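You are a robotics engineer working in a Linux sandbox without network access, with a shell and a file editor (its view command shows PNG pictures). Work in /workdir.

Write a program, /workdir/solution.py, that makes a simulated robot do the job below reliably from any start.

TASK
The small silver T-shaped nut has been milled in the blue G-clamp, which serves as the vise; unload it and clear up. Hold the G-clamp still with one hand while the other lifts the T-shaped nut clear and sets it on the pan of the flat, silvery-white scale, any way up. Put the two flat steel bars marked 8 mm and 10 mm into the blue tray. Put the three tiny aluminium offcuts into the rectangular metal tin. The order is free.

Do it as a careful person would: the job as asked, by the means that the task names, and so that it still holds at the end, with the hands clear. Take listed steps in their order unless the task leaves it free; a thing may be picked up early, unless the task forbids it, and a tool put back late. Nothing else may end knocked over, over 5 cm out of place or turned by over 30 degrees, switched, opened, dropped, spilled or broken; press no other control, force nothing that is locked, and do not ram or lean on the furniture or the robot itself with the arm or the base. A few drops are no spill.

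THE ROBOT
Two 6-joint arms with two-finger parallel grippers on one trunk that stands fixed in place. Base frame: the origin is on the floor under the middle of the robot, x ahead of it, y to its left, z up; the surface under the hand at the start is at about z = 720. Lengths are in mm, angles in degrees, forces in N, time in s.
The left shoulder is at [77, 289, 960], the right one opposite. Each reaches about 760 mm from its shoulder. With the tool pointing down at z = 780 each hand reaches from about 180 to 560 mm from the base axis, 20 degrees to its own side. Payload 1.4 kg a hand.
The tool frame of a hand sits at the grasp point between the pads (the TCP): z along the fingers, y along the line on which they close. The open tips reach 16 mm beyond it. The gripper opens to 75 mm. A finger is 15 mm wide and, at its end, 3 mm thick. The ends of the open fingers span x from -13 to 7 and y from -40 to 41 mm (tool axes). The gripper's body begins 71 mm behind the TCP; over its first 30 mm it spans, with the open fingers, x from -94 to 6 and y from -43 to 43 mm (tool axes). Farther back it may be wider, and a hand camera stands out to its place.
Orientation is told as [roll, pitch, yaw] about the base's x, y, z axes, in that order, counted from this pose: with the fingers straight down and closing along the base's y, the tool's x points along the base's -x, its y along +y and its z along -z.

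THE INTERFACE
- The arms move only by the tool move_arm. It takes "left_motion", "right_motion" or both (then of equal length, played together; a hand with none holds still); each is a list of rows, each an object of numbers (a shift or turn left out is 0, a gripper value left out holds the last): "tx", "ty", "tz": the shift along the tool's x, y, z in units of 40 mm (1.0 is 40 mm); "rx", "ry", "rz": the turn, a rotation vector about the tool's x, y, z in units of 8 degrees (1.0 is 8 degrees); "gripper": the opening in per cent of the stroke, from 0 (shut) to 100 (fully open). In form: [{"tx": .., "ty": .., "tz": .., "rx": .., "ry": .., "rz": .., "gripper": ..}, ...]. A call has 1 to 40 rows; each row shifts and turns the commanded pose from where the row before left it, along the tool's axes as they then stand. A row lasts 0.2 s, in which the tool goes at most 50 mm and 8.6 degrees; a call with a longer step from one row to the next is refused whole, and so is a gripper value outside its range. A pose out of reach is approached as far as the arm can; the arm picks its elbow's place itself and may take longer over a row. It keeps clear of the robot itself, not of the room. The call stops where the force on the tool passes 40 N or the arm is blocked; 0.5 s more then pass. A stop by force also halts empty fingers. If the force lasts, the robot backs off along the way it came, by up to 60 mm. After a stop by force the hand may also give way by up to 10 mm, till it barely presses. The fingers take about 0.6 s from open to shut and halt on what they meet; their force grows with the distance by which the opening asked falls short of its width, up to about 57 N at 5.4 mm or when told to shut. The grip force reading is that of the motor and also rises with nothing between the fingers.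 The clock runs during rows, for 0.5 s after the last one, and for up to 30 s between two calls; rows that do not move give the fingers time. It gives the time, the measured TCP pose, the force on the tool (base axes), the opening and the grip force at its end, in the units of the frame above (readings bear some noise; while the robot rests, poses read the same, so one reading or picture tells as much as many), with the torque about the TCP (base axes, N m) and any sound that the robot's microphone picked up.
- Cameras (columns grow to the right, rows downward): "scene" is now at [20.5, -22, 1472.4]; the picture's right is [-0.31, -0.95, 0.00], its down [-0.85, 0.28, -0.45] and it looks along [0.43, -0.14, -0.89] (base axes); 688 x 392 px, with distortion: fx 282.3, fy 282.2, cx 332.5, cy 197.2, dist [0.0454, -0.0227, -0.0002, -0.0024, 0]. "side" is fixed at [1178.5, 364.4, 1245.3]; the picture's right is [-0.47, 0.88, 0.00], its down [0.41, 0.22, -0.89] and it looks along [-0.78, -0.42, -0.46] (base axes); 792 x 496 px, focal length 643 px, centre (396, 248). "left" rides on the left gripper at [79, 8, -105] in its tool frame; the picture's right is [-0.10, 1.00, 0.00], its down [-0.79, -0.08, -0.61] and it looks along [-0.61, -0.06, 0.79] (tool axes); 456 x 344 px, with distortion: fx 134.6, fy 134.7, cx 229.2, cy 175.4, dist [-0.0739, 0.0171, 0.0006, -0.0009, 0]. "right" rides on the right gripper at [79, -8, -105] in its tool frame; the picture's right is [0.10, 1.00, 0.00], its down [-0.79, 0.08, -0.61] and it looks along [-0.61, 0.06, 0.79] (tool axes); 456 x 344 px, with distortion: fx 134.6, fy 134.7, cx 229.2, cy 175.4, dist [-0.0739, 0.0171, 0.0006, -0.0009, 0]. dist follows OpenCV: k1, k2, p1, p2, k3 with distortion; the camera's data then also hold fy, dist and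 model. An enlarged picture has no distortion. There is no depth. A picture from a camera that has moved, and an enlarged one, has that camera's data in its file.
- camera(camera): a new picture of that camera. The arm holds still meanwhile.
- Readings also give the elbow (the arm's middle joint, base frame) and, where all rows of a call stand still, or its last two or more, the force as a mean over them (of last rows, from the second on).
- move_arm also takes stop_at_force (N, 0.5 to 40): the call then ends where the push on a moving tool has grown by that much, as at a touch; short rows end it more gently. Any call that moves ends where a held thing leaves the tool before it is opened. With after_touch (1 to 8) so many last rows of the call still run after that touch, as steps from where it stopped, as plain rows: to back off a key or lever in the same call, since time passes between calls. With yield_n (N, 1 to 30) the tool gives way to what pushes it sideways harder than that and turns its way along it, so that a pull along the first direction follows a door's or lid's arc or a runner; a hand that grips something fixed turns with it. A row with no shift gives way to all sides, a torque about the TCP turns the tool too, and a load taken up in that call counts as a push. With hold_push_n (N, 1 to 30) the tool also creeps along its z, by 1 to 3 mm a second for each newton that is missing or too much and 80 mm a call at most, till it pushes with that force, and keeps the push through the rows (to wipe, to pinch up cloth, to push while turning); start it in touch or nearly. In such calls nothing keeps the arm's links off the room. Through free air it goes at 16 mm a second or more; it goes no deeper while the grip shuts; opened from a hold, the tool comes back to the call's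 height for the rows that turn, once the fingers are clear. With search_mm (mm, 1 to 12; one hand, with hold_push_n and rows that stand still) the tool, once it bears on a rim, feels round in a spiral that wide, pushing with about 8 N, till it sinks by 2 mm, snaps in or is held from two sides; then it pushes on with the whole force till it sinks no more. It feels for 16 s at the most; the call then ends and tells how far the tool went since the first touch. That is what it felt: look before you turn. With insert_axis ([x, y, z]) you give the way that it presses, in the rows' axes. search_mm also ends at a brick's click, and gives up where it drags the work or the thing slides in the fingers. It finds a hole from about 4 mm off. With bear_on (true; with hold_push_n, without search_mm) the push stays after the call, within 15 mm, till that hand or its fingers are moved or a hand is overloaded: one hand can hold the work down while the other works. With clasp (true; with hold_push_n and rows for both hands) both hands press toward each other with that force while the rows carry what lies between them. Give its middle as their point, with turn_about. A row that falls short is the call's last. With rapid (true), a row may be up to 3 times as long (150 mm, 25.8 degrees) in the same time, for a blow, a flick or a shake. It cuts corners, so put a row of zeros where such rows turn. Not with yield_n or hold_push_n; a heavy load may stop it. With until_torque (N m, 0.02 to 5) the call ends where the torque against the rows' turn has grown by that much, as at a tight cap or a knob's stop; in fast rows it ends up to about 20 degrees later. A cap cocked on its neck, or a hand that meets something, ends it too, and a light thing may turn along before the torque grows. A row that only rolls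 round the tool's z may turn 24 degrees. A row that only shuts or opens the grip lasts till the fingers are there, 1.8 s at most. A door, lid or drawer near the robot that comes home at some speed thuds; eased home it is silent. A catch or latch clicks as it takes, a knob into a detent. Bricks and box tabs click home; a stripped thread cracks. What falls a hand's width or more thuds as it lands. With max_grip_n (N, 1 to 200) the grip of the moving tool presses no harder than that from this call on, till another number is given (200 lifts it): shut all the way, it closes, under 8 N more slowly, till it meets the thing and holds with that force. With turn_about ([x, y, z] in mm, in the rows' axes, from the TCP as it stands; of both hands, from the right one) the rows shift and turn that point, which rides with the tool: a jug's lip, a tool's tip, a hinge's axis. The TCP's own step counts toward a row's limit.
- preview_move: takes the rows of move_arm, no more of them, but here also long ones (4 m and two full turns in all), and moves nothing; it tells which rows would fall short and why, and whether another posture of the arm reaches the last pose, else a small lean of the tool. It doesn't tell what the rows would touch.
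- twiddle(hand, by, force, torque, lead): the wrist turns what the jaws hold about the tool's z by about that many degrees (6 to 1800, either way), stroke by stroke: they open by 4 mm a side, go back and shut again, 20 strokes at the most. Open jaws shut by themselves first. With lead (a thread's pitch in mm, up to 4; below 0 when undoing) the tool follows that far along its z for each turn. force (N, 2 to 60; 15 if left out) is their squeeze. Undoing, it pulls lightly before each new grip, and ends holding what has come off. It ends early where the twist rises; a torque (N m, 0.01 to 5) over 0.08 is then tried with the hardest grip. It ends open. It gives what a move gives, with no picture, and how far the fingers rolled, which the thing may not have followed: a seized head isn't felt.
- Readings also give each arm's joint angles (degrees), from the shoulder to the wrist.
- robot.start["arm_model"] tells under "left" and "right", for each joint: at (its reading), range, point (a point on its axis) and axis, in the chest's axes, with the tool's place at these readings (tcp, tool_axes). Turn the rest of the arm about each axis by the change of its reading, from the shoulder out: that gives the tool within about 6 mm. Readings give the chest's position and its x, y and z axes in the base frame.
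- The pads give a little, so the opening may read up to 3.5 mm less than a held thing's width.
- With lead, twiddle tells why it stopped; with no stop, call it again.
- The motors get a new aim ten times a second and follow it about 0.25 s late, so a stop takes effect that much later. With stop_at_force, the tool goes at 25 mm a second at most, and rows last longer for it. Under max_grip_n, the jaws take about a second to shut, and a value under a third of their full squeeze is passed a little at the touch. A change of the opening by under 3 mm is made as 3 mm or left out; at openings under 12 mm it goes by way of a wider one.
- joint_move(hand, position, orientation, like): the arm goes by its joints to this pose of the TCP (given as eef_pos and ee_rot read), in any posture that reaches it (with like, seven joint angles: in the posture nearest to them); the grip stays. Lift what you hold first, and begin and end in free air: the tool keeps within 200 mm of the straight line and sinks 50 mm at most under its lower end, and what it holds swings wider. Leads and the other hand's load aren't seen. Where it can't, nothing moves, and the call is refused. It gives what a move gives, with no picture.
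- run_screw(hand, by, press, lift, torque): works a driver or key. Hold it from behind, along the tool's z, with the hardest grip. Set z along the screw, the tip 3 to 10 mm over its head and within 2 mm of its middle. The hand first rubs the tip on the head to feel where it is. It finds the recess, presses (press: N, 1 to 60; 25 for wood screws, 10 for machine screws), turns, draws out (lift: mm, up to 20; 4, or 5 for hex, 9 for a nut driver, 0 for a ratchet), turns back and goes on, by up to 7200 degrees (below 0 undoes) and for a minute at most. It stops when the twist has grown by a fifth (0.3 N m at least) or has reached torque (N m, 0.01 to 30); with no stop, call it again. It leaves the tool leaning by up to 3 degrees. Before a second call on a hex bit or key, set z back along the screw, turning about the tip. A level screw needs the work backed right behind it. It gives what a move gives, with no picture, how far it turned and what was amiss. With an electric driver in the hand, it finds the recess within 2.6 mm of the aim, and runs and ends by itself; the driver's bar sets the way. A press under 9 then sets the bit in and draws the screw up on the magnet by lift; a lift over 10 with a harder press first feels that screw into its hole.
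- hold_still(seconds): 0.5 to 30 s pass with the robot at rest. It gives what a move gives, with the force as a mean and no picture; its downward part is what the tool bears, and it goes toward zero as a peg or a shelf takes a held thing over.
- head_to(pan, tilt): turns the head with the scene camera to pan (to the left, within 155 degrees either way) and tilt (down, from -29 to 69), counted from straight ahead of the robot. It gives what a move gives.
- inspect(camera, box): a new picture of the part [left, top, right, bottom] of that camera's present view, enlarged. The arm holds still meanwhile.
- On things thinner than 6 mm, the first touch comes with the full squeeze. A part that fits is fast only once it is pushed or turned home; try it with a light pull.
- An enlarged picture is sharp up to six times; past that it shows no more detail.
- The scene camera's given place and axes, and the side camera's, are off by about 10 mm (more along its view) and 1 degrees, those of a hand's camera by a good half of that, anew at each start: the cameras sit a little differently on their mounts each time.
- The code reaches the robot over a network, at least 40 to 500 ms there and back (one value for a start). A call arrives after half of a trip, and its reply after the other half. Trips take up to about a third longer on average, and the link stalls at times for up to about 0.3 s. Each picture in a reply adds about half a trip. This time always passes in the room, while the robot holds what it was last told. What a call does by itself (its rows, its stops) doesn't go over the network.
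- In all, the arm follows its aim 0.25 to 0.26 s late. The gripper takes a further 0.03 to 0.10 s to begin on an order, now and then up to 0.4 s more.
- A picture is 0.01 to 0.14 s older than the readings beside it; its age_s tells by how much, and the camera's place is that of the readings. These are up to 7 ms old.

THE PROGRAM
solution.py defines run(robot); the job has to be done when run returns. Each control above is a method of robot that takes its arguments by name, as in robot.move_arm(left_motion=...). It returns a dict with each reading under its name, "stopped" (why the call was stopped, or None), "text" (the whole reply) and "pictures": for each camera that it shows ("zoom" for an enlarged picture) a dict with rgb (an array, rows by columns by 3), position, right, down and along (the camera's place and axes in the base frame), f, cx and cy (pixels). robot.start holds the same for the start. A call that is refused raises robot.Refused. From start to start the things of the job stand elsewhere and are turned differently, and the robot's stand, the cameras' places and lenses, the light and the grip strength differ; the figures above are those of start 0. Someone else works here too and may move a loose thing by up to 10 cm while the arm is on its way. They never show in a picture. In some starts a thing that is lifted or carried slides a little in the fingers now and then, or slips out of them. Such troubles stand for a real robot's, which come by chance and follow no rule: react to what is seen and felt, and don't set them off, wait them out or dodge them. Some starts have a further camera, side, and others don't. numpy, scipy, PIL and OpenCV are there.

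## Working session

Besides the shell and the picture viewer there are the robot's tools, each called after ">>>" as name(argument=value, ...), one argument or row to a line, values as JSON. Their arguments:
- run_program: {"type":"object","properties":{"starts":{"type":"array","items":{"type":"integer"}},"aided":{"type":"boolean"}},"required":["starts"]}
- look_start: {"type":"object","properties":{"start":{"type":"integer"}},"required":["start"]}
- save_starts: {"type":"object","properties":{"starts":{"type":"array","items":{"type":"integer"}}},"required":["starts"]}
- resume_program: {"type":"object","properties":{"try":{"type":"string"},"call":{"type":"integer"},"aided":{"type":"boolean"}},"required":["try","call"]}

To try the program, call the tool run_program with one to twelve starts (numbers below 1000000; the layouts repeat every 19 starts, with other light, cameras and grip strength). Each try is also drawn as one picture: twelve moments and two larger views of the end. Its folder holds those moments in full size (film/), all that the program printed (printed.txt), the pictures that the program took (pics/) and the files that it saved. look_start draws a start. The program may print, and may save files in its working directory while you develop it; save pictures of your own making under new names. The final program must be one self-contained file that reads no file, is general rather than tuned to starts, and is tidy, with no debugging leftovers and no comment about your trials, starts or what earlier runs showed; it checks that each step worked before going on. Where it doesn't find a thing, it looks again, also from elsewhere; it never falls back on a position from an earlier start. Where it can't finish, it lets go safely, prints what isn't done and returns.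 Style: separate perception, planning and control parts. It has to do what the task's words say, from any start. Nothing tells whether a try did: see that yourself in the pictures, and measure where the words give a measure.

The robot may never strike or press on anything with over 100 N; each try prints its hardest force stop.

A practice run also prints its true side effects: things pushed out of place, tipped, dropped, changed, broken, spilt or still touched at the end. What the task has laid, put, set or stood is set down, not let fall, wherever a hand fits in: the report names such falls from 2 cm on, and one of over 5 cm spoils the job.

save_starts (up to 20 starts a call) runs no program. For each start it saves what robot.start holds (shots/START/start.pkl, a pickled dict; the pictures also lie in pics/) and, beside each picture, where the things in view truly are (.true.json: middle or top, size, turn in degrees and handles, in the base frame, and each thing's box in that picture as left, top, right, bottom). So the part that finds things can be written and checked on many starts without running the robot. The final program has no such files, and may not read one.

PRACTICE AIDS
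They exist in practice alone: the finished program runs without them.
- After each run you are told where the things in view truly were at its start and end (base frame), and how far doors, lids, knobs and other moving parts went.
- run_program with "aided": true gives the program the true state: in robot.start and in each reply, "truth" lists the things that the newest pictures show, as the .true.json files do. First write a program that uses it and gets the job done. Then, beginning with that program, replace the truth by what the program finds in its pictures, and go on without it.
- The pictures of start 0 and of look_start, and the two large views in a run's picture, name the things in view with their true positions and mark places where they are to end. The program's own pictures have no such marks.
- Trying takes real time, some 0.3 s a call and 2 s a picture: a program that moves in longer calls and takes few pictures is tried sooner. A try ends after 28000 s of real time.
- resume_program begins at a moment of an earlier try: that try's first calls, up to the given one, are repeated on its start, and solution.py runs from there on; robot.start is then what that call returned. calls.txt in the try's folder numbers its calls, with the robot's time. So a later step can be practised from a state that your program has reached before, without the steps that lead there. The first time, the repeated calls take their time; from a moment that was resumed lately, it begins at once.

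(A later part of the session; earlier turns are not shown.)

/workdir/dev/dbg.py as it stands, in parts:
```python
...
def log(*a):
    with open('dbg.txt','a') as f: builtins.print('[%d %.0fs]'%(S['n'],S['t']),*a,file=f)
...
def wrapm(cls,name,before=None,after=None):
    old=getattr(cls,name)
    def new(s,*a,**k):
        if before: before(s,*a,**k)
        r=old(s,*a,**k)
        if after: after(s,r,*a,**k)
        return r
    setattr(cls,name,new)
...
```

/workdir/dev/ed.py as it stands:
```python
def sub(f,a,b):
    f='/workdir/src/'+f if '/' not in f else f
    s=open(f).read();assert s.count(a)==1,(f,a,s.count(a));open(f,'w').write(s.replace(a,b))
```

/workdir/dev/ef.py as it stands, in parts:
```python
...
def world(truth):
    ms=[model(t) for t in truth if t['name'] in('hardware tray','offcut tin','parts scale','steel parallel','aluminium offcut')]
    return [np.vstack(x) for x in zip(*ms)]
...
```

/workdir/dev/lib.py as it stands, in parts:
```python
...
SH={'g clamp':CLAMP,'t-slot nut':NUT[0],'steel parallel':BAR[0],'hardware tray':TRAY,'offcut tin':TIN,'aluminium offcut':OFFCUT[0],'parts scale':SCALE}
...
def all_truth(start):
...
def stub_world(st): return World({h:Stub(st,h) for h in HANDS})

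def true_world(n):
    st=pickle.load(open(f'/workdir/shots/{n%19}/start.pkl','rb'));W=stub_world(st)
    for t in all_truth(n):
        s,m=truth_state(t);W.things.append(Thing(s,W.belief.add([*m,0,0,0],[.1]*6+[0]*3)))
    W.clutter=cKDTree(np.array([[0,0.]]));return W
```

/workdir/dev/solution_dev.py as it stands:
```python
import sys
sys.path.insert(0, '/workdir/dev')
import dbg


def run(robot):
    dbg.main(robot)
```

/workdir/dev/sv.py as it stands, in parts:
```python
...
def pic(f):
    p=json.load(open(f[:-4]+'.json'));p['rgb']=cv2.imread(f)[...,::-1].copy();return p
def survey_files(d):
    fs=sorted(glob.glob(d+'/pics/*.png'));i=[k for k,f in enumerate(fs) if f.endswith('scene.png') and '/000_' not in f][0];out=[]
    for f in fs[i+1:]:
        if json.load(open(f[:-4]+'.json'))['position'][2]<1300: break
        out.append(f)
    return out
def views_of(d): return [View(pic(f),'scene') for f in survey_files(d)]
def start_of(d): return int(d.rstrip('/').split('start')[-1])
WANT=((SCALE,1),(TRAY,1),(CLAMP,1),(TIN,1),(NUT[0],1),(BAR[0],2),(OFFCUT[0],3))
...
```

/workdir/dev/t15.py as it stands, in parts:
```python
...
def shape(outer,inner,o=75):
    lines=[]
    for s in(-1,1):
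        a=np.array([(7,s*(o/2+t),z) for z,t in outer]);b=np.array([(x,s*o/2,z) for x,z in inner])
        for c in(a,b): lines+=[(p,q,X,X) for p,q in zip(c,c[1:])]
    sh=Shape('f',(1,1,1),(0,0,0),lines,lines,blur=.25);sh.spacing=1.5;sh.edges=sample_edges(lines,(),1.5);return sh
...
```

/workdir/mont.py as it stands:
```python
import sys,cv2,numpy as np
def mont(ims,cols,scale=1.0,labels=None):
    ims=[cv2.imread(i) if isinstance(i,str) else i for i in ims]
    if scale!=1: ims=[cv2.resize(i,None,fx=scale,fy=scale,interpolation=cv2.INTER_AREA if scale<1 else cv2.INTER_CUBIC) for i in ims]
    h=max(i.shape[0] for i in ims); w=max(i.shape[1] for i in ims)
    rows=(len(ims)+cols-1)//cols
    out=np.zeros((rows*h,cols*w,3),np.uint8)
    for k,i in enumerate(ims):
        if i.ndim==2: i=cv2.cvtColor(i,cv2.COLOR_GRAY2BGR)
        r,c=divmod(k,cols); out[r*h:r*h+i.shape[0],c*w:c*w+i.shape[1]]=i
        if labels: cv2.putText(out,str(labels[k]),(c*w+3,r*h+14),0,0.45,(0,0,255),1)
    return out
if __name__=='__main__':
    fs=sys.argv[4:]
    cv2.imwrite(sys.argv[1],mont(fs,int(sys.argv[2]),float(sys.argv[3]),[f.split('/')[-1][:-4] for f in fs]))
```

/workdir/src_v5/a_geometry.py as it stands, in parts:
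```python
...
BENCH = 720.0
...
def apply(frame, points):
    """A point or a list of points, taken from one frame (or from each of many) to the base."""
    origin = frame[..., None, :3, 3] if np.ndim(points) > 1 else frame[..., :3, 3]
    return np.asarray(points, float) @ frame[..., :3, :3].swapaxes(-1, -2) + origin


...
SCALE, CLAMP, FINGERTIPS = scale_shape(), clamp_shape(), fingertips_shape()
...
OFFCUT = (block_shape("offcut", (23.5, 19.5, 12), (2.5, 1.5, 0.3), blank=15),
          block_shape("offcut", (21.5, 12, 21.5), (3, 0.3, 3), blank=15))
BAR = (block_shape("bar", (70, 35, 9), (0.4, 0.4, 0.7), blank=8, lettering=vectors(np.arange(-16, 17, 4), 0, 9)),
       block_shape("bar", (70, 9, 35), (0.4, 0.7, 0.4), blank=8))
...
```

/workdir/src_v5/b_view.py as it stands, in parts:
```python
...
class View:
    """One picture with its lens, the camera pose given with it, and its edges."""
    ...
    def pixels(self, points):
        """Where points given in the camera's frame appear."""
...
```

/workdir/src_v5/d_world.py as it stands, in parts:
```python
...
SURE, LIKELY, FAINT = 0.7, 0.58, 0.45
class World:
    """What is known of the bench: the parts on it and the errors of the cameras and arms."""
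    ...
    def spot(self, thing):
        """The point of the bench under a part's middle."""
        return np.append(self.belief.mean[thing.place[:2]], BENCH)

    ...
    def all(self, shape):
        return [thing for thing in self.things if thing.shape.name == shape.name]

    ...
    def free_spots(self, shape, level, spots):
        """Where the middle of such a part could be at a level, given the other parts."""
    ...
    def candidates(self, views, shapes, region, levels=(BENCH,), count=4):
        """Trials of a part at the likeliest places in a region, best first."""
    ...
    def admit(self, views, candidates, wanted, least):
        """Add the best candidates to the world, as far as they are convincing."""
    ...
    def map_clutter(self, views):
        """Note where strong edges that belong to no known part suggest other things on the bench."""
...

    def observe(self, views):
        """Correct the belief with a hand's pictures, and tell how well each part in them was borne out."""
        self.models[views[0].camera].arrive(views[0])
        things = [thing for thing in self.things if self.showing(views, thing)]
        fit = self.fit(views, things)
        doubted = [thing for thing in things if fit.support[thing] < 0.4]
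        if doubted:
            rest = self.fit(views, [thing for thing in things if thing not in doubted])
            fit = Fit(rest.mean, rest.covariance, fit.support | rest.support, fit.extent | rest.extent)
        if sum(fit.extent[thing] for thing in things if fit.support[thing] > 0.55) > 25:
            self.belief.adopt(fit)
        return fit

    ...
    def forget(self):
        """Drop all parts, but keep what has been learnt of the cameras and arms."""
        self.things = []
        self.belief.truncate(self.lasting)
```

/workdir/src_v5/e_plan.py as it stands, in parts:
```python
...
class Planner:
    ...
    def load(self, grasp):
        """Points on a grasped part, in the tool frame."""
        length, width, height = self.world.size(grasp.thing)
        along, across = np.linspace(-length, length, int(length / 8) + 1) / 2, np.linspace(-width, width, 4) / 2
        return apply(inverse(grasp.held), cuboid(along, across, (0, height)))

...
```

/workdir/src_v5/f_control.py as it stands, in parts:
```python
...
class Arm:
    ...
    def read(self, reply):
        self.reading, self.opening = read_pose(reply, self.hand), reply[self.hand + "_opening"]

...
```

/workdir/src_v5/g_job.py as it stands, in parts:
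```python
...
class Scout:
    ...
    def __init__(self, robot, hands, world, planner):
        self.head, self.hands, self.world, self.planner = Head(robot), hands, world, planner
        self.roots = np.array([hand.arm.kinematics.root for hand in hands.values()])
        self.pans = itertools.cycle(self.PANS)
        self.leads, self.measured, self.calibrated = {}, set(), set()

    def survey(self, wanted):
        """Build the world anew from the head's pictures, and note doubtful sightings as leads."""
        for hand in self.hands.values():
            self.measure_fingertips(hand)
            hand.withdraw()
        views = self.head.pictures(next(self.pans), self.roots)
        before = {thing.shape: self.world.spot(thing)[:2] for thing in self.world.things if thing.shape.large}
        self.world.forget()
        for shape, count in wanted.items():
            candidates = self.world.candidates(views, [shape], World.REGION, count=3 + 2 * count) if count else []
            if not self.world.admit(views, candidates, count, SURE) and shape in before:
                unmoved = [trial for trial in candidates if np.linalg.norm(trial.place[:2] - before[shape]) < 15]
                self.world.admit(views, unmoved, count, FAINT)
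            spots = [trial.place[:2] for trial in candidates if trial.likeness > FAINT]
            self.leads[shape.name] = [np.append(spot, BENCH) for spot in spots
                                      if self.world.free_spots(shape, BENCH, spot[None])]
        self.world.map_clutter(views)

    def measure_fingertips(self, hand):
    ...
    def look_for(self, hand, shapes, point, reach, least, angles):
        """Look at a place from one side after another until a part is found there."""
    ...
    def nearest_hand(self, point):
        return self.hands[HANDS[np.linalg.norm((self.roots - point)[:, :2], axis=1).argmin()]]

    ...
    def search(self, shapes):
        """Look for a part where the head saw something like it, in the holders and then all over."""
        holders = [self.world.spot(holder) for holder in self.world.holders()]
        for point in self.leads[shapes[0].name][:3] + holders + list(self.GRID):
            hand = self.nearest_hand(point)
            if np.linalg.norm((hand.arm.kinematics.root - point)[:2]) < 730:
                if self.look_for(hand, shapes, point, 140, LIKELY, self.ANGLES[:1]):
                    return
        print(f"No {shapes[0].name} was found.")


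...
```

View /workdir/runs/029_start4020/film.png

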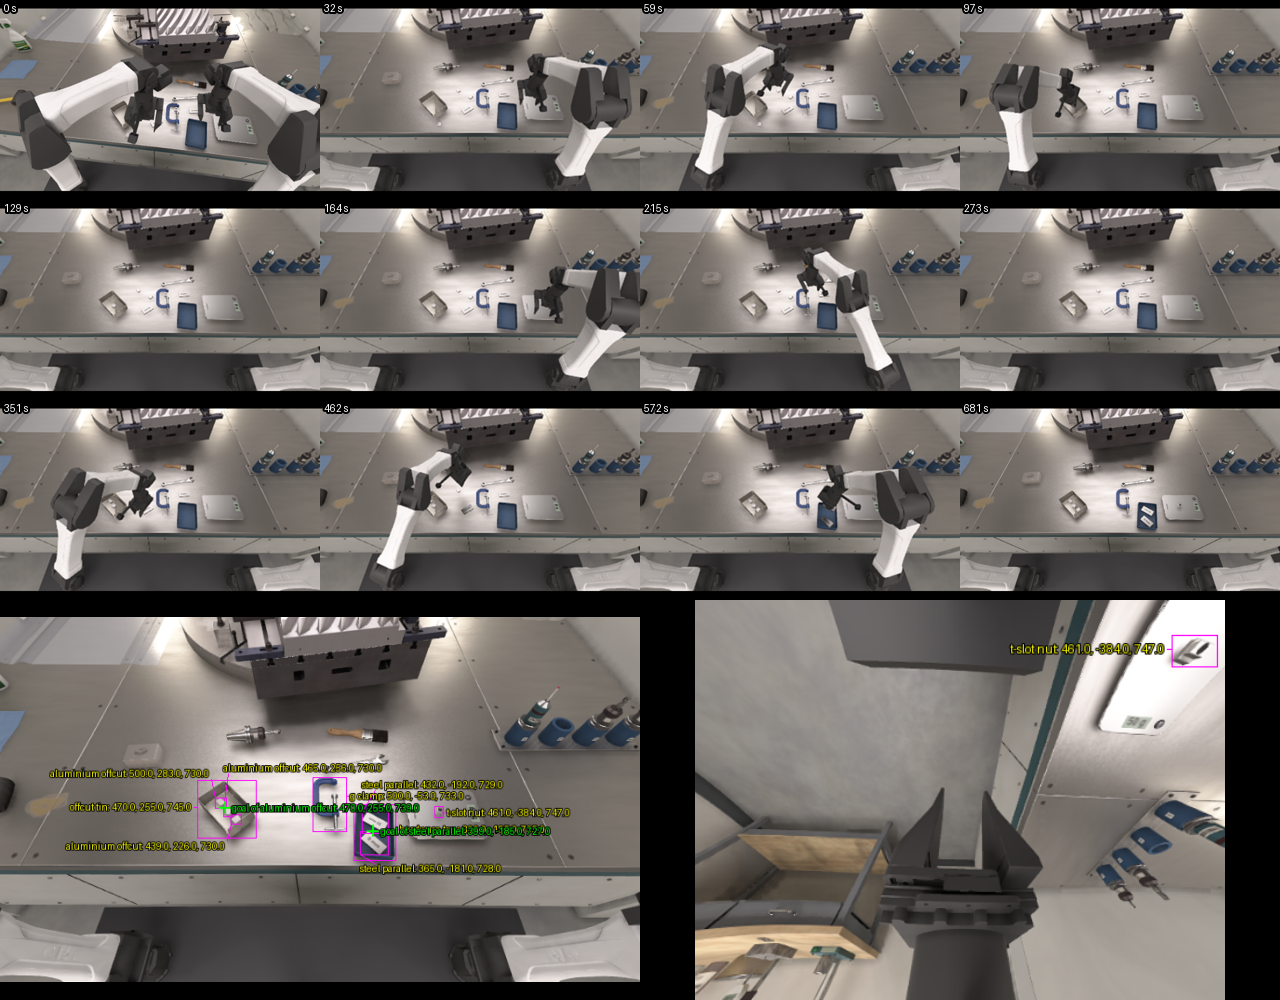

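```bash
cd /workdir && cat > /tmp/g.py <<'E'
import sys; sys.path.insert(0,'/workdir/dev')
from sv import *
d='runs/029_start4020'
vs=views_of(d);out=[]
for p in ([585,114,726],[534,31,726],[346,204,726]):
    best=None
    for v in vs:
        px=v.pixels(apply(inverse(v.given),np.array(p,float)))
        m=min(px.min(),(v.size-px).min())
        if best is None or m>best[0]: best=(m,v,px)
    m,v,px=best
    im=np.pad(v.rgb,((80,80),(80,80),(0,0)));x,y=(px+80).astype(int)
    c=im[y-70:y+70,x-70:x+70].copy();c=cv2.resize(c,None,fx=2.5,fy=2.5,interpolation=cv2.INTER_CUBIC)
    e=c.copy()
    for q in v.points:
        a=(q-px.astype(int)+70)*2.5
        if 0<=a[0]<350 and 0<=a[1]<350: cv2.circle(e,(int(a[0]),int(a[1])),1,(255,0,0),-1)
    out.append(np.vstack([c,e]));print(m,(c>=250).all(2).mean())
cv2.imwrite('/tmp/g.png',np.hstack(out)[...,::-1])
E
python3 /tmp/g.py
```

```text
128.798486936524 0.4952
72.22975938281604 0.6259755102040816
102.31550694259681 0.0
```

View /tmp/g.png

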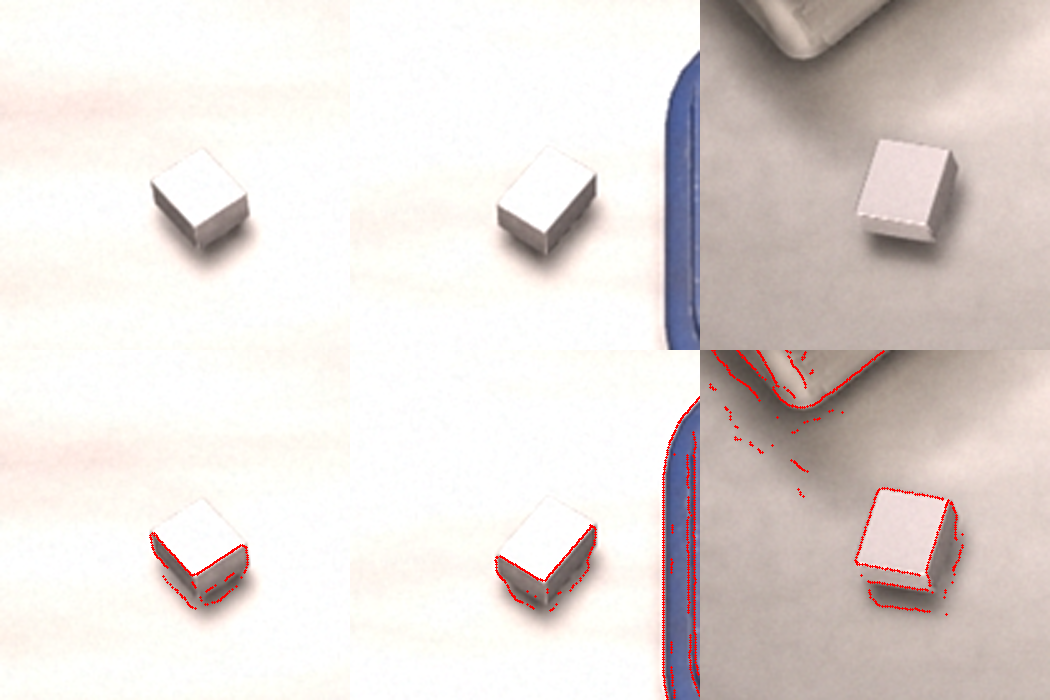

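```bash
cd /workdir && cat > /tmp/g2.py <<'E'
import sys; sys.path.insert(0,'/workdir/dev')
from sv import *
d='runs/029_start4020'
out=[]
for f in sorted(glob.glob(d+'/pics/*zoom.png')):
    n=int(os.path.basename(f)[:3])
    if not 24<n<232: continue
    p=pic(f)
    if p['position'][2]>1300 or p['f']>260: continue
    v=View(p,'left')
    for k,q in enumerate(([585,114,726],[534,31,726])):
        if k==1 and n>127: continue
        loc=apply(inverse(v.given),np.array(q,float));px=v.pixels(loc)
        if loc[2]>0 and min(px.min(),(v.size-px).min())>10 and loc[2]<330:
            im=np.pad(v.rgb,((80,80),(80,80),(0,0)));x,y=(px+80).astype(int)
            c=cv2.resize(im[y-45:y+45,x-45:x+45].copy(),None,fx=1.6,fy=1.6,interpolation=cv2.INTER_CUBIC)
            cv2.putText(c,'%d #%d'%(n,k),(2,12),0,0.45,(255,0,0),1);out.append(c)
print(len(out))
while len(out)%8: out.append(out[0]*0)
cv2.imwrite('/tmp/g.png',np.vstack([np.hstack(out[i:i+8]) for i in range(0,len(out),8)])[...,::-1])
E
ls runs/029_start4020/pics | sed -n '60,70p'; python3 /tmp/g2.py
```

```text
045_zoom.png
047_zoom.json
047_zoom.png
048_zoom.json
048_zoom.png
051_zoom.json
051_zoom.png
052_zoom.json
052_zoom.png
055_zoom.json
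055_zoom.png
27
```

View /tmp/g.png

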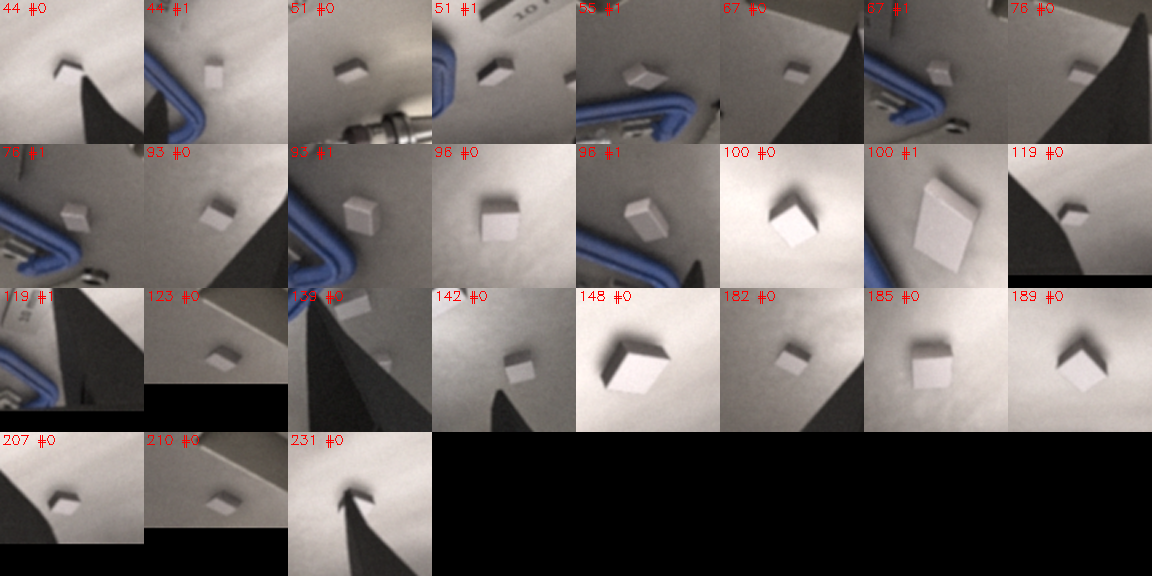

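```bash
cd /workdir && cp dev/solution_dev.py solution.py && cat dev/lib.py | head -60; cat dev/lh2.py
```

```text
import sys,glob,pickle,time,os
sys.path.insert(0,'/workdir')
from mont import mont
_src=''.join(open(f).read() for f in sorted(glob.glob('/workdir/src/*.py')))

if not os.path.exists('/workdir/dev/_all.py') or open('/workdir/dev/_all.py').read()!=_src: open('/workdir/dev/_all.py','w').write(_src)
exec(compile(_src,'/workdir/dev/_all.py','exec'))
np.set_printoptions(precision=2,suppress=True,linewidth=190)
def load(run):
    L=pickle.load(open(f'/workdir/runs/{run}/log.pkl','rb'));files=sorted(f for f in glob.glob(f'/workdir/runs/{run}/pics/*.png') if not f.split('/')[-1].startswith('000'))
    files=iter(files)
    for i,(n,k,r) in enumerate(L):
        for c,p in (r.get('pictures') or {}).items():
            if i and p['rgb'] is None: p['rgb']=cv2.imread(next(files))[...,::-1].copy()
    return L
def edgeim(v):
    im=v.rgb[...,::-1].copy();p=np.round(v.points).astype(int);im[p[:,1],p[:,0]]=(0,0,255);return im
SH={'g clamp':CLAMP,'t-slot nut':NUT[0],'steel parallel':BAR[0],'hardware tray':TRAY,'offcut tin':TIN,'aluminium offcut':OFFCUT[0],'parts scale':SCALE}
def truth_state(t):
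    s=SH[t['name']];yaw=radians(t['yaw']);size=list(t['size'])
    if s is NUT[0] or (s is OFFCUT[0] and size[0]<size[1]): yaw+=np.pi/2;size[:2]=size[1::-1]
    return s,np.r_[t['centre'][:2],yaw,size]
def all_truth(start):
    import json
    th={}
    for f in glob.glob(f'/workdir/shots/{start%19}/pics/*.true.json'):
        for t in json.load(open(f))['things']:
            if t['name']=='parts scale pan':
                a=radians(t['yaw']);t=dict(name='parts scale',centre=list(np.round(np.array(t['top'])+18*np.array([np.sin(a),-np.cos(a),0]))[:2])+[729.],size=[170,220,18],yaw=t['yaw'])
            if t['name'] in SH: th[(t['name'],tuple(t['centre']))]=t
    if not any(k[0]=='parts scale' for k in th):
        c=[t for t in th.values() if t['name']=='g clamp'][0];a=radians(c['yaw']);th[1]=dict(name='parts scale',centre=list(np.array(c['centre'])+about(Z,a)@[-40,-350,0]),size=[170,220,18],yaw=c['yaw'])
    return list(th.values())
def overlay(v,things,mean,locate,s=1,occ=None):
    im=cv2.resize(v.rgb[...,::-1],None,fx=s,fy=s,interpolation=cv2.INTER_CUBIC)
    tr=Trace(v,things,things if occ is None else occ,mean,locate)
    if len(tr.owner):
        _,_,f=tr.measure(mean,0)
        for u,k in zip(tr.pixels(mean),f): cv2.circle(im,tuple(np.round(((u+.5)*s-.5)*8).astype(int)),6,(0,255,0) if k>0 else (0,0,255),-1,cv2.LINE_AA,3)
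    return im
class Rec:
    def __init__(s,robot):
        s.r=robot;s.start=robot.start;s.Refused=robot.Refused;s.log=[('start',{},robot.start)]
    def __getattr__(s,n):
        def f(**k):
            r=getattr(s.r,n)(**k);s.log.append((n,k,r));return r
        return f
    def save(s): pickle.dump(s.log,open('log.pkl','wb'))
def rpy(T): return [float(a) for a in Rotation.from_matrix(T[:3,:3]@DOWN).as_euler('xyz',degrees=True)]

class Stub:
    def __init__(s,st,h):
        s.kinematics=Kinematics(st['chest position'],h);s.mount=inverse(read_pose(st,h))@View(st['pictures'][h],h).given
def stub_world(st): return World({h:Stub(st,h) for h in HANDS})

def true_world(n):
    st=pickle.load(open(f'/workdir/shots/{n%19}/start.pkl','rb'));W=stub_world(st)
    for t in all_truth(n):
        s,m=truth_state(t);W.things.append(Thing(s,W.belief.add([*m,0,0,0],[.1]*6+[0]*3)))
    W.clutter=cKDTree(np.array([[0,0.]]));return W
import pickle,glob,numpy as np
np.set_printoptions(precision=2,suppress=True,linewidth=190)
R=[r for f in sorted(glob.glob('/tmp/lh/*.pkl')) for r in pickle.load(open(f,'rb'))]
def sets(name): return [r for r in R if r[2]==name and r[3] and r[5]<45],[r for r in R if r[2]==name and r[4]>30]
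if __name__=='__main__':
  for name in('bar','offcut','nut'):
    T,F=sets(name)
    print(name,len(T),len(F),'true pct',np.percentile([r[6] for r in T],[0,1,5,20,50]),'false',np.percentile([r[6] for r in F],[50,90,99,99.8,100]))
    for r in sorted(T,key=lambda r:r[6])[:7]: print(' T',r[0][-4:],r[1],'%.2f'%r[6],r[7],r[9])
    for r in sorted(F,key=lambda r:-r[6])[:6]: print(' F',r[0][-4:],r[1],'%.2f'%r[6],r[7],r[8][:2].round(),r[9])
```

>>> run_program(
  starts=[4020],
  aided=true,
)

```text
start 4020: the program ran to its end; ended at 649 s after 318 calls; force stops 0; side effects: none; picture: runs/030_start4020/film.png
truly, at the start (base frame, mm): g clamp middle [500.0, -53.0, 733.0], turned 0.0 degrees; t-slot nut middle [552.0, -66.0, 729.0], turned -90.0 degrees; parts scale pan top [460.0, -385.0, 738.0], turned 0.0 degrees; steel parallel middle [445.0, 49.0, 725.0], turned 125.0 degrees; hardware tray middle [399.0, -185.0, 735.0], turned 173.0 degrees; steel parallel middle [559.0, -186.0, 724.0], turned -81.0 degrees; aluminium offcut middle [585.0, 114.0, 726.0], turned -140.0 degrees; offcut tin middle [470.0, 255.0, 745.0], turned -136.0 degrees; aluminium offcut middle [534.0, 31.0, 726.0], turned -35.0 degrees; aluminium offcut middle [346.0, 204.0, 726.0], turned -99.0 degrees; parts scale middle [460.0, -403.0, 729.0], turned 0.0 degrees; spanner middle [660.0, -153.0, 725.0], turned -78.0 degrees; parts scale tare button middle [515.0, -489.0, 739.0], slid to -0.0 (shut 0.0, open 2.0)
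truly, at the end (base frame, mm): g clamp middle [501.0, -54.0, 733.0], turned 0.0 degrees; t-slot nut middle [456.0, -383.0, 747.0], turned -104.0 degrees; parts scale pan top [460.0, -385.0, 738.0], turned 0.0 degrees; steel parallel middle [432.0, -191.0, 729.0], turned 61.0 degrees; hardware tray middle [399.0, -185.0, 735.0], turned 173.0 degrees; steel parallel middle [367.0, -177.0, 728.0], turned 49.0 degrees; aluminium offcut middle [497.0, 285.0, 730.0], turned -48.0 degrees; offcut tin middle [471.0, 258.0, 745.0], turned -136.0 degrees; aluminium offcut middle [441.0, 228.0, 730.0], turned 36.0 degrees; aluminium offcut middle [477.0, 260.0, 730.0], turned -103.0 degrees
truly, parts that move: parts scale tare button slides from 0 (shut) to 2 (open) mm: -0 at the start, -0 to -0 on the way, -0 at the end
Done: 3 x offcut to the tin.
Done: 2 x bar to the tray.
Done: 1 x nut to the scale.
```

```bash
cd /workdir && grep "admit\|verify\|TAKE\|PRINT" runs/030_start4020/dbg.txt | cut -c1-170 | head -70
```

```text
[24 17s] admit scene scale want 1 cands 0.91 0.39 0.34 0.32 -> [ 454. -397.]
[24 17s] admit scene tray want 1 cands 0.83 -1.00 -1.00 -1.00 -> [ 395. -182.](-3.6 3.5 -0°)
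[24 17s] admit scene clamp want 1 cands 0.96 0.35 0.24 0.23 -> [495. -52.](-4.7 0.8 -0°)
[24 17s] admit scene tin want 1 cands 0.90 0.34 0.28 0.27 -> [469. 259.](-1.2 4.1 0°)
[24 17s] admit scene nut want 1 cands 0.85 0.46 0.39 0.35 -> [548. -65.](-4.1 0.6 -1°)
[24 17s] admit scene bar want 2 cands 1.04 0.79 0.58 0.36 0.31 -> [ 551. -185.](-7.8 1.4 -1°) [441.  51.](-3.9 1.7 0°)
[24 17s] admit scene offcut want 3 cands 0.77 0.42 0.41 0.34 0.31 0.23 -> [343. 207.](-3.3 2.7 0°)
[44 71s] TAKE offcut left c0.0 l-18 r0 s1 m32 o42 w19
[65 101s] admit left offcut want 1 cands 0.93@4 -> [477. 258.]@4(-0.1 -1.6 -0°)
[73 119s] admit right offcut want 1 cands 0.37#1 0.33#1 0.31 0.23#1 -> 
[78 135s] admit left offcut want 1 cands 0.50#1 0.44#1 0.40#1 0.15@4 -> 
[83 149s] admit right offcut want 1 cands 0.34 0.28#1 0.27#1 0.22#1 -> 
[86 154s] admit right offcut want 1 cands 0.44#1@4 0.32#1@4 0.28#1@4 0.26#1 -> 
[89 159s] admit right offcut want 1 cands 0.55 0.49#1 0.40#1 0.37 -> 
[94 176s] admit left offcut want 1 cands 0.37#1@4 0.30@4 0.22 0.18#1@4 -> 
[97 181s] admit left offcut want 1 cands 0.47#1@4 0.26#1 0.02 0.02 -> 
[100 186s] admit left offcut want 1 cands 0.19#1 0.16#1 0.11 -> 
[108 201s] admit right offcut want 1 cands 0.27@4 0.27#1 0.19#1 0.15#1@18 -> 
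[111 207s] admit right offcut want 1 cands 0.55#1 0.29 0.28#1 0.24 -> 
[116 225s] admit left offcut want 1 cands 0.74 0.68 0.50#1 0.42#1 -> [533.  29.](-1.2 -2.0 -1°)
[122 234s] verify offcut  True (-1.8 -1.2 -1°) rise -0 tilt 7
[122 234s] TAKE offcut left c0.3 l-21 r-7 s4 m28 o43 w17
[142 264s] admit left offcut want 1 cands 0.81@4 -> [441. 227.]@4(-0.1 -0.7 -0°)
[147 277s] admit right offcut want 1 cands 0.15@18 0.13#1@18 -> 
[150 282s] admit right offcut want 1 cands 0.37 0.35#1 0.34 0.20#1 -> 
[155 299s] admit left offcut want 1 cands 0.49#1 0.46#1 0.46#1 0.37 -> 
[160 313s] admit right offcut want 1 cands 0.31 0.29#1 0.29#1 0.27 -> 
[163 318s] admit right offcut want 1 cands 0.41#1@4 0.23#1 0.16#1@4 0.16#1 -> 
[166 324s] admit right offcut want 1 cands 0.45#1 0.43 0.42 0.32 -> 
[171 342s] admit left offcut want 1 cands 0.43@4 0.37#1@4 0.28@4 0.16#1 -> 
[174 348s] admit left offcut want 1 cands 0.35#1@4 0.25#1 0.08 0.07 -> 
[185 368s] admit right offcut want 1 cands 0.20#1 0.19@4 0.12@18 0.08#1@18 -> 
[188 373s] admit right offcut want 1 cands 0.40#1 0.30 0.19 0.07#1 -> 
[193 393s] admit left offcut want 1 cands 0.20#1@4 -0.02#1@4 -0.04#1@4 -0.05 -> 
[196 400s] admit left offcut want 1 cands 0.20@4 0.20#1@4 0.08#1@4 0.04#1@4 -> 
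[199 406s] admit left offcut want 1 cands 0.23#1 0.23#1 0.01#1 -> 
[204 419s] admit right offcut want 1 cands 0.13#1 0.13 0.11#1 0.10#1 -> 
[207 423s] admit right offcut want 1 cands 0.30#1 0.23 0.22#1 0.22#1 -> 
[210 428s] admit right offcut want 1 cands 0.48 0.39#1 0.38#1 0.28#1 -> 
[215 446s] admit left offcut want 1 cands 0.69 0.57#1 0.55#1 0.52#1 -> [585. 113.](-0.4 -1.4 -1°)
[218 450s] verify offcut  True (0.4 -2.6 -1°) rise 0 tilt 0
[218 450s] TAKE offcut left c1.1 l-20 r0 s9 m15 o49 w22
[238 479s] admit left offcut want 1 cands 0.97@4 -> [497. 284.]@4(0.1 -1.1 -1°)
[240 488s] TAKE bar right c0.0 l-14 r0 s0 m19 o58 w34
[260 521s] admit right bar want 1 cands 1.13@4 -> [ 364. -176.]@4(-2.8 0.5 -1°)
[260 521s] TAKE bar right c0.1 l-13 r0 s-1 m17 o58 w34
[281 554s] admit right bar want 1 cands 1.10@4 -> [ 428. -190.]@4(-3.6 0.6 0°)
[283 579s] TAKE clamp left c8.2 l-47 r-15 s-1 m57 o45 w21
[292 598s] TAKE nut right c4.2 l-12 r7 s3 m13 o46 w22
[312 630s] admit right nut want 1 cands 0.72@18 -> [ 452. -383.]@18(-4.1 -0.3 0°)
[318 649s] PRINT Done: 3 x offcut to the tin.
[318 649s] PRINT Done: 2 x bar to the tray.
[318 649s] PRINT Done: 1 x nut to the scale.
```

```bash
cd /workdir/runs/030_start4020 && python3 /workdir/mont.py /tmp/m.png 1 0.6 ad_116.jpg ad_193.jpg ad_215.jpg
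```

```text
(no output)
```

View /tmp/m.png

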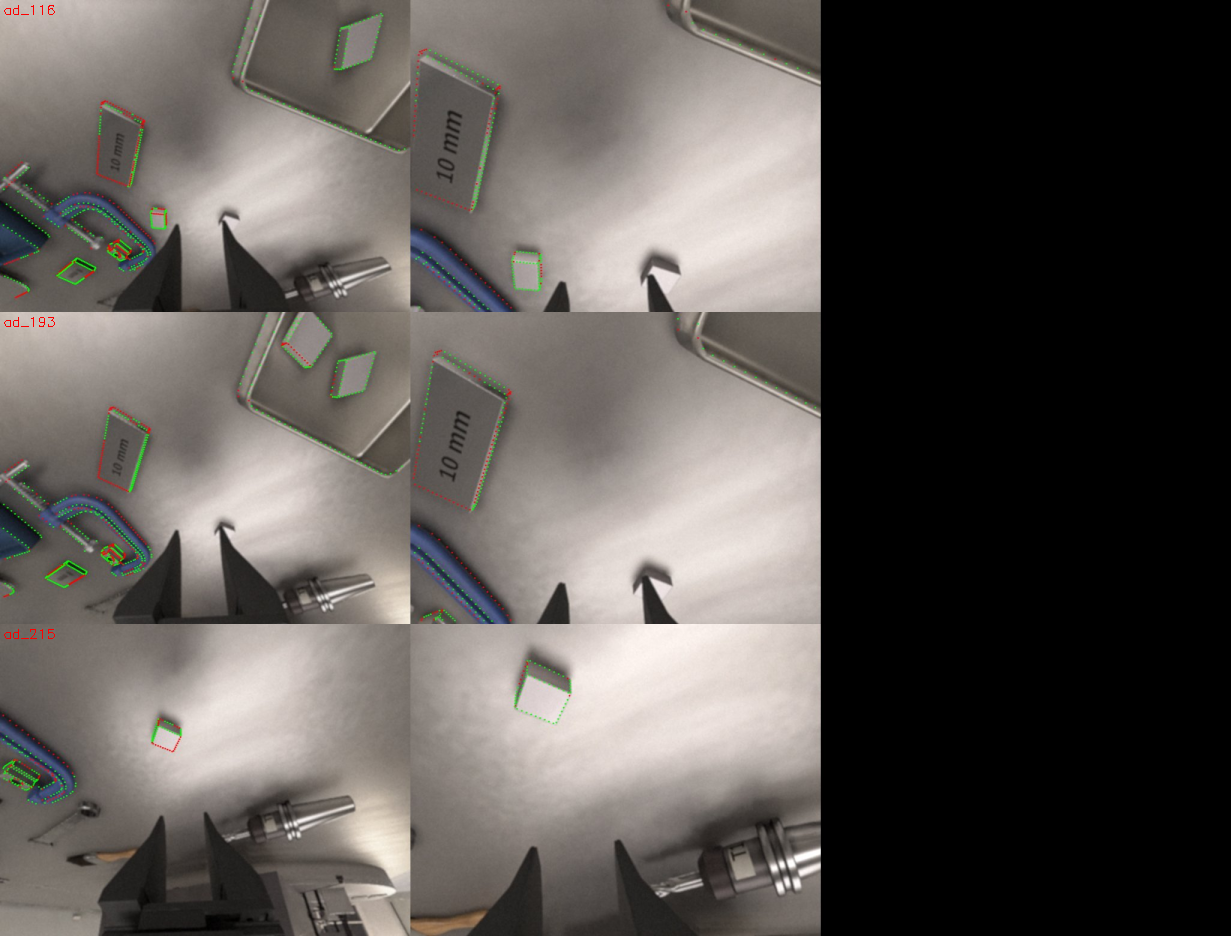

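```bash
cd /workdir && cat dev/par.sh; cat dev/ed.py; cat > dev/hp.py <<'E'
# rank of a missed part among the size-matched heaps of clutter
from sv import *
os.makedirs('/tmp/hp',exist_ok=True)
for d in sys.argv[1:]:
    n=start_of(d);W=stub_world(pickle.load(open(f'/workdir/shots/{n%19}/start.pkl','rb')));vs=views_of(d);T=all_truth(n)
    for sh,want in WANT[:4]:
        W.admit(vs,W.candidates(vs,[sh],World.REGION,count=3),want,SURE)
    W.map_clutter(vs)
    pickle.dump((n,W.clutter.data,[W.spot(t) for t in W.things],T),open('/tmp/hp/%s.pkl'%os.path.basename(d),'wb'))
E
time sh dev/par.sh dev/hp.py runs/026_* runs/028_* runs/029_* runs/027_* 2>&1 | tail -3; ls /tmp/hp | wc -l
```

```text
#!/bin/bash
# par.sh script args... : split the args over two processes
export OMP_NUM_THREADS=1 OPENBLAS_NUM_THREADS=1
s=$1; shift; a=(); b=(); i=0
for x in "$@"; do if ((i++%2)); then b+=($x); else a+=($x); fi; done
timeout 570 python3 $s "${a[@]}" > /tmp/pa.txt 2>&1 & timeout 570 python3 $s "${b[@]}" > /tmp/pb.txt 2>&1; wait; cat /tmp/pa.txt /tmp/pb.txt | sort
def sub(f,a,b):
    f='/workdir/src/'+f if '/' not in f else f
    s=open(f).read();assert s.count(a)==1,(f,a,s.count(a));open(f,'w').write(s.replace(a,b))
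39
real	1m27.048s
user	2m44.477s
sys	0m3.985s
```

```bash
cd /workdir && cat > dev/hp2.py <<'E'
from lib import *
def heaps(data,shape,lo=1.0,hi=3.0):
    edges=[np.arange(low,high,4.0) for low,high in World.REGION.T]
    filled=(np.histogram2d(*data.T,edges)[0].T>0).astype(np.uint8)
    _,_,boxes,middles=cv2.connectedComponentsWithStats(cv2.dilate(filled,None))
    sizes=4*(boxes[:,2:4].max(1)-2)
    return World.REGION[0]+4*middles[(sizes>lo*shape.radius)&(sizes<hi*shape.radius)],filled
for sh in (OFFCUT[0],BAR[0]):
  for lo,hi in ((1,3),(1,3.5),(1.2,3.5),(0.8,4)):
    ranks=[];counts=[]
    for f in sorted(glob.glob('/tmp/hp/*.pkl')):
        n,data,spots,T=pickle.load(open(f,'rb'));mid=np.mean(spots,0)[:2]
        H,_=heaps(data,sh,lo,hi);H=H[np.argsort(np.linalg.norm(H-mid,axis=1))]
        small=np.array([t['centre'][:2] for t in T if SH[t['name']] in (OFFCUT[0],BAR[0])])
        false=np.linalg.norm(H[:,None]-small,axis=-1).min(1)>40 if len(H) else np.zeros(0,bool)
        counts.append(false.sum())
        for t in T:
            if SH[t['name']] is sh:
                hit=np.nonzero(np.linalg.norm(H-t['centre'][:2],axis=1)<40)[0]
                ranks.append(false[:hit[0]].sum() if len(hit) else 99)
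    print(sh.name,lo,hi,sorted(Counter(map(int,ranks)).items()),'false',np.percentile(counts,[50,100]))
E
python3 dev/hp2.py
```

```text
offcut 1 3 [(0, 90), (1, 10), (2, 4), (99, 13)] false [ 7. 12.]
offcut 1 3.5 [(0, 90), (1, 9), (2, 5), (3, 1), (99, 12)] false [ 8. 13.]
offcut 1.2 3.5 [(0, 92), (1, 7), (2, 5), (3, 1), (99, 12)] false [ 7. 11.]
offcut 0.8 4 [(0, 88), (1, 9), (2, 6), (3, 2), (99, 12)] false [ 8. 13.]
bar 1 3 [(0, 63), (99, 15)] false [1. 4.]
bar 1 3.5 [(0, 63), (99, 15)] false [2. 7.]
bar 1.2 3.5 [(0, 60), (99, 18)] false [2. 6.]
bar 0.8 4 [(0, 63), (99, 15)] false [2. 8.]
```

```bash
cd /workdir && cat > /tmp/e.py <<'E'
import sys; sys.path.insert(0,'/workdir/dev')
from ed import sub
sub('d_world.py','''    def observe(self, views):
''','''    def heaps(self, shape, cell=4.0):
        """The middles of those patches of clutter that are about as large as a part."""
        borders = [np.arange(low, high, cell) for low, high in self.REGION.T]
        filled = np.histogram2d(*self.clutter.data.T, borders)[0].T > 0
        _, _, boxes, middles = cv2.connectedComponentsWithStats(cv2.dilate(filled.astype(np.uint8), None))
        sizes = cell * (boxes[:, 2:4].max(1) - 2) / shape.radius
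        return np.insert(self.REGION[0] + cell * middles[(sizes > 1) & (sizes < 3.5)], 2, BENCH, 1)

    def observe(self, views):
''')
sub('g_job.py','''        self.leads, self.measured, self.calibrated = {}, set(), set()
''','''        self.leads, self.misses, self.measured, self.calibrated = {}, Counter(), set(), set()
''')
sub('g_job.py','''        """Build the world anew from the head's pictures, and note doubtful sightings as leads."""''',
'''        """Build the world anew from the head's pictures, and note where to look for what they do not show."""''')
sub('g_job.py','''        self.world.forget()
        for shape, count in wanted.items():
''','''        self.world.forget()
        sightings = {}
        for shape, count in wanted.items():
''')
sub('g_job.py','''            spots = [trial.place[:2] for trial in candidates if trial.likeness > FAINT]
            self.leads[shape.name] = [np.append(spot, BENCH) for spot in spots
                                      if self.world.free_spots(shape, BENCH, spot[None])]
        self.world.map_clutter(views)
''','''            sightings[shape] = [np.append(trial.place[:2], BENCH) for trial in candidates if trial.likeness > FAINT]
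        self.world.map_clutter(views)
        self.leads = {shape.name: self.places_to_look(shape, points) for shape, points in sightings.items()}

    def places_to_look(self, shape, sightings):
        """Doubtful sightings of a part, clutter of its size, the holders, and then the bench from its middle out."""
        middle = np.mean([self.world.spot(thing) for thing in self.world.things] or self.GRID, 0)
        heaps, grid = (sorted(points, key=lambda point: np.linalg.norm(point - middle))
                       for points in (self.world.heaps(shape), self.GRID))
        doubtful = [point for point in sightings if self.world.free_spots(shape, BENCH, point[None, :2])]
        points = doubtful[:3] + heaps[:3] + [self.world.spot(holder) for holder in self.world.holders()] + grid
        return [point for point in points if np.linalg.norm((self.roots - point)[:, :2], axis=1).min() < 730]
''')
sub('g_job.py','''        """Look for a part where the head saw something like it, in the holders and then all over."""
        holders = [self.world.spot(holder) for holder in self.world.holders()]
        for point in self.leads[shapes[0].name][:3] + holders + list(self.GRID):
            hand = self.nearest_hand(point)
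            if np.linalg.norm((hand.arm.kinematics.root - point)[:2]) < 730:
                if self.look_for(hand, shapes, point, 140, LIKELY, self.ANGLES[:1]):
                    return
        print(f"No {shapes[0].name} was found.")
''','''        """Follow the leads to a part until one is found; after a search in vain, the next looks from another side."""
        name = shapes[0].name
        leads, angle = self.leads[name], self.ANGLES[self.misses[name] % len(self.ANGLES)]
        while leads:
            if self.look_for(self.nearest_hand(leads[0]), shapes, leads[0], 140, LIKELY, [angle]):
                return
            leads.pop(0)
        self.misses[name] += 1
        print(f"No {name} was found.")
''')
E
python3 /tmp/e.py && python3 -c "
import sys; sys.path.insert(0,'dev')
from lib import *
W=true_world(0); print(W.heaps(OFFCUT[0]))
W.clutter=cKDTree(np.zeros((0,2))); print(W.heaps(SCALE), W.clutter.query([[1,2]],distance_upper_bound=8))
"; awk 'length>120' src/*.py
```

```text
[]
[] (array([inf]), array([0]))
```

```bash
cd /workdir && cat > /tmp/e.py <<'E'
import sys; sys.path.insert(0,'/workdir/dev')
from ed import sub
sub('g_job.py','''            sightings[shape] = [np.append(trial.place[:2], BENCH) for trial in candidates if trial.likeness > FAINT]
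''','''            sightings[shape] = [np.append(trial.place[:2], BENCH) for trial in candidates if trial.likeness > FAINT
                                and self.world.free_spots(shape, BENCH, trial.place[None, :2])]
''')
sub('g_job.py','''        doubtful = [point for point in sightings if self.world.free_spots(shape, BENCH, point[None, :2])]
        points = doubtful[:3] + heaps[:3]''','''        points = sightings[:3] + heaps[:3]''')
E
python3 /tmp/e.py && cat >> dev/dbg.py <<'E'
if os.path.exists('/workdir/dev/BLIND'):
    _cand=World.candidates;_blind=open('/workdir/dev/BLIND').read().split()
    World.candidates=lambda W,views,shapes,*a,**k:[] if views[0].camera=='scene' and shapes[0].name in _blind else _cand(W,views,shapes,*a,**k)
wrapm(Scout,'look_for',before=lambda S_,h,sh,p,*a:log('LOOK',sh[0].name,h.name,p[:2].round()))
E
echo "offcut bar nut" > dev/BLIND; sed -n 1,50p src/g_job.py
```

```text
class Hand:
    """An arm together with its error model: it moves to true poses, grips and takes pictures."""

    def __init__(self, arm, world, planner):
        self.arm, self.planner = arm, planner
        self.name, self.model = arm.hand, world.models[arm.hand]
        self.other, self.grasp, self.gripped_at, self.parked = None, None, None, False

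    def tool(self):
        return self.model.tool(self.arm.reading)

    def travel(self, goal, opening=None):
        """Go to a pose over the top of everything on the bench, setting the opening on the way."""
        self.parked = False
        route = self.planner.route(self.name, self.tool(), goal, opening or self.arm.opening)
        self.arm.follow(self.model.reading(route), opening=opening, rest=2)

    def step(self, goal, stride=12.0):
        """Go straight to a pose, by so many millimetres a row."""
        self.arm.follow([self.model.reading(goal)], stride)

    def rise(self):
        tool = self.tool()
        height = BENCH + TRAVEL_HEIGHT - lowest(tool, self.arm.opening)
        if height > 5:
            self.step(raised(tool, height), 15)

    def withdraw(self):
        """Let go and park; the other hand first backs off if it is in the way."""
        if not self.parked:
            self.release()
            self.other.give_way()
            self.travel(self.model.tool(self.arm.kinematics.parking))
            self.arm.settle_parked()
            self.parked = True

    def give_way(self):
        if not self.parked:
            other = self.other
            stop = self.planner.retreat(self.name, self.tool(), self.arm.opening, other.tool(), other.arm.opening)
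            if stop is not None:
                if not self.carries():
                    self.release()
                self.travel(stop)

    def descend(self, goal, heights, leeway):
        """Sink to each height above a pose in turn, correcting for how the arm trails."""
        trim = np.zeros(3)
```

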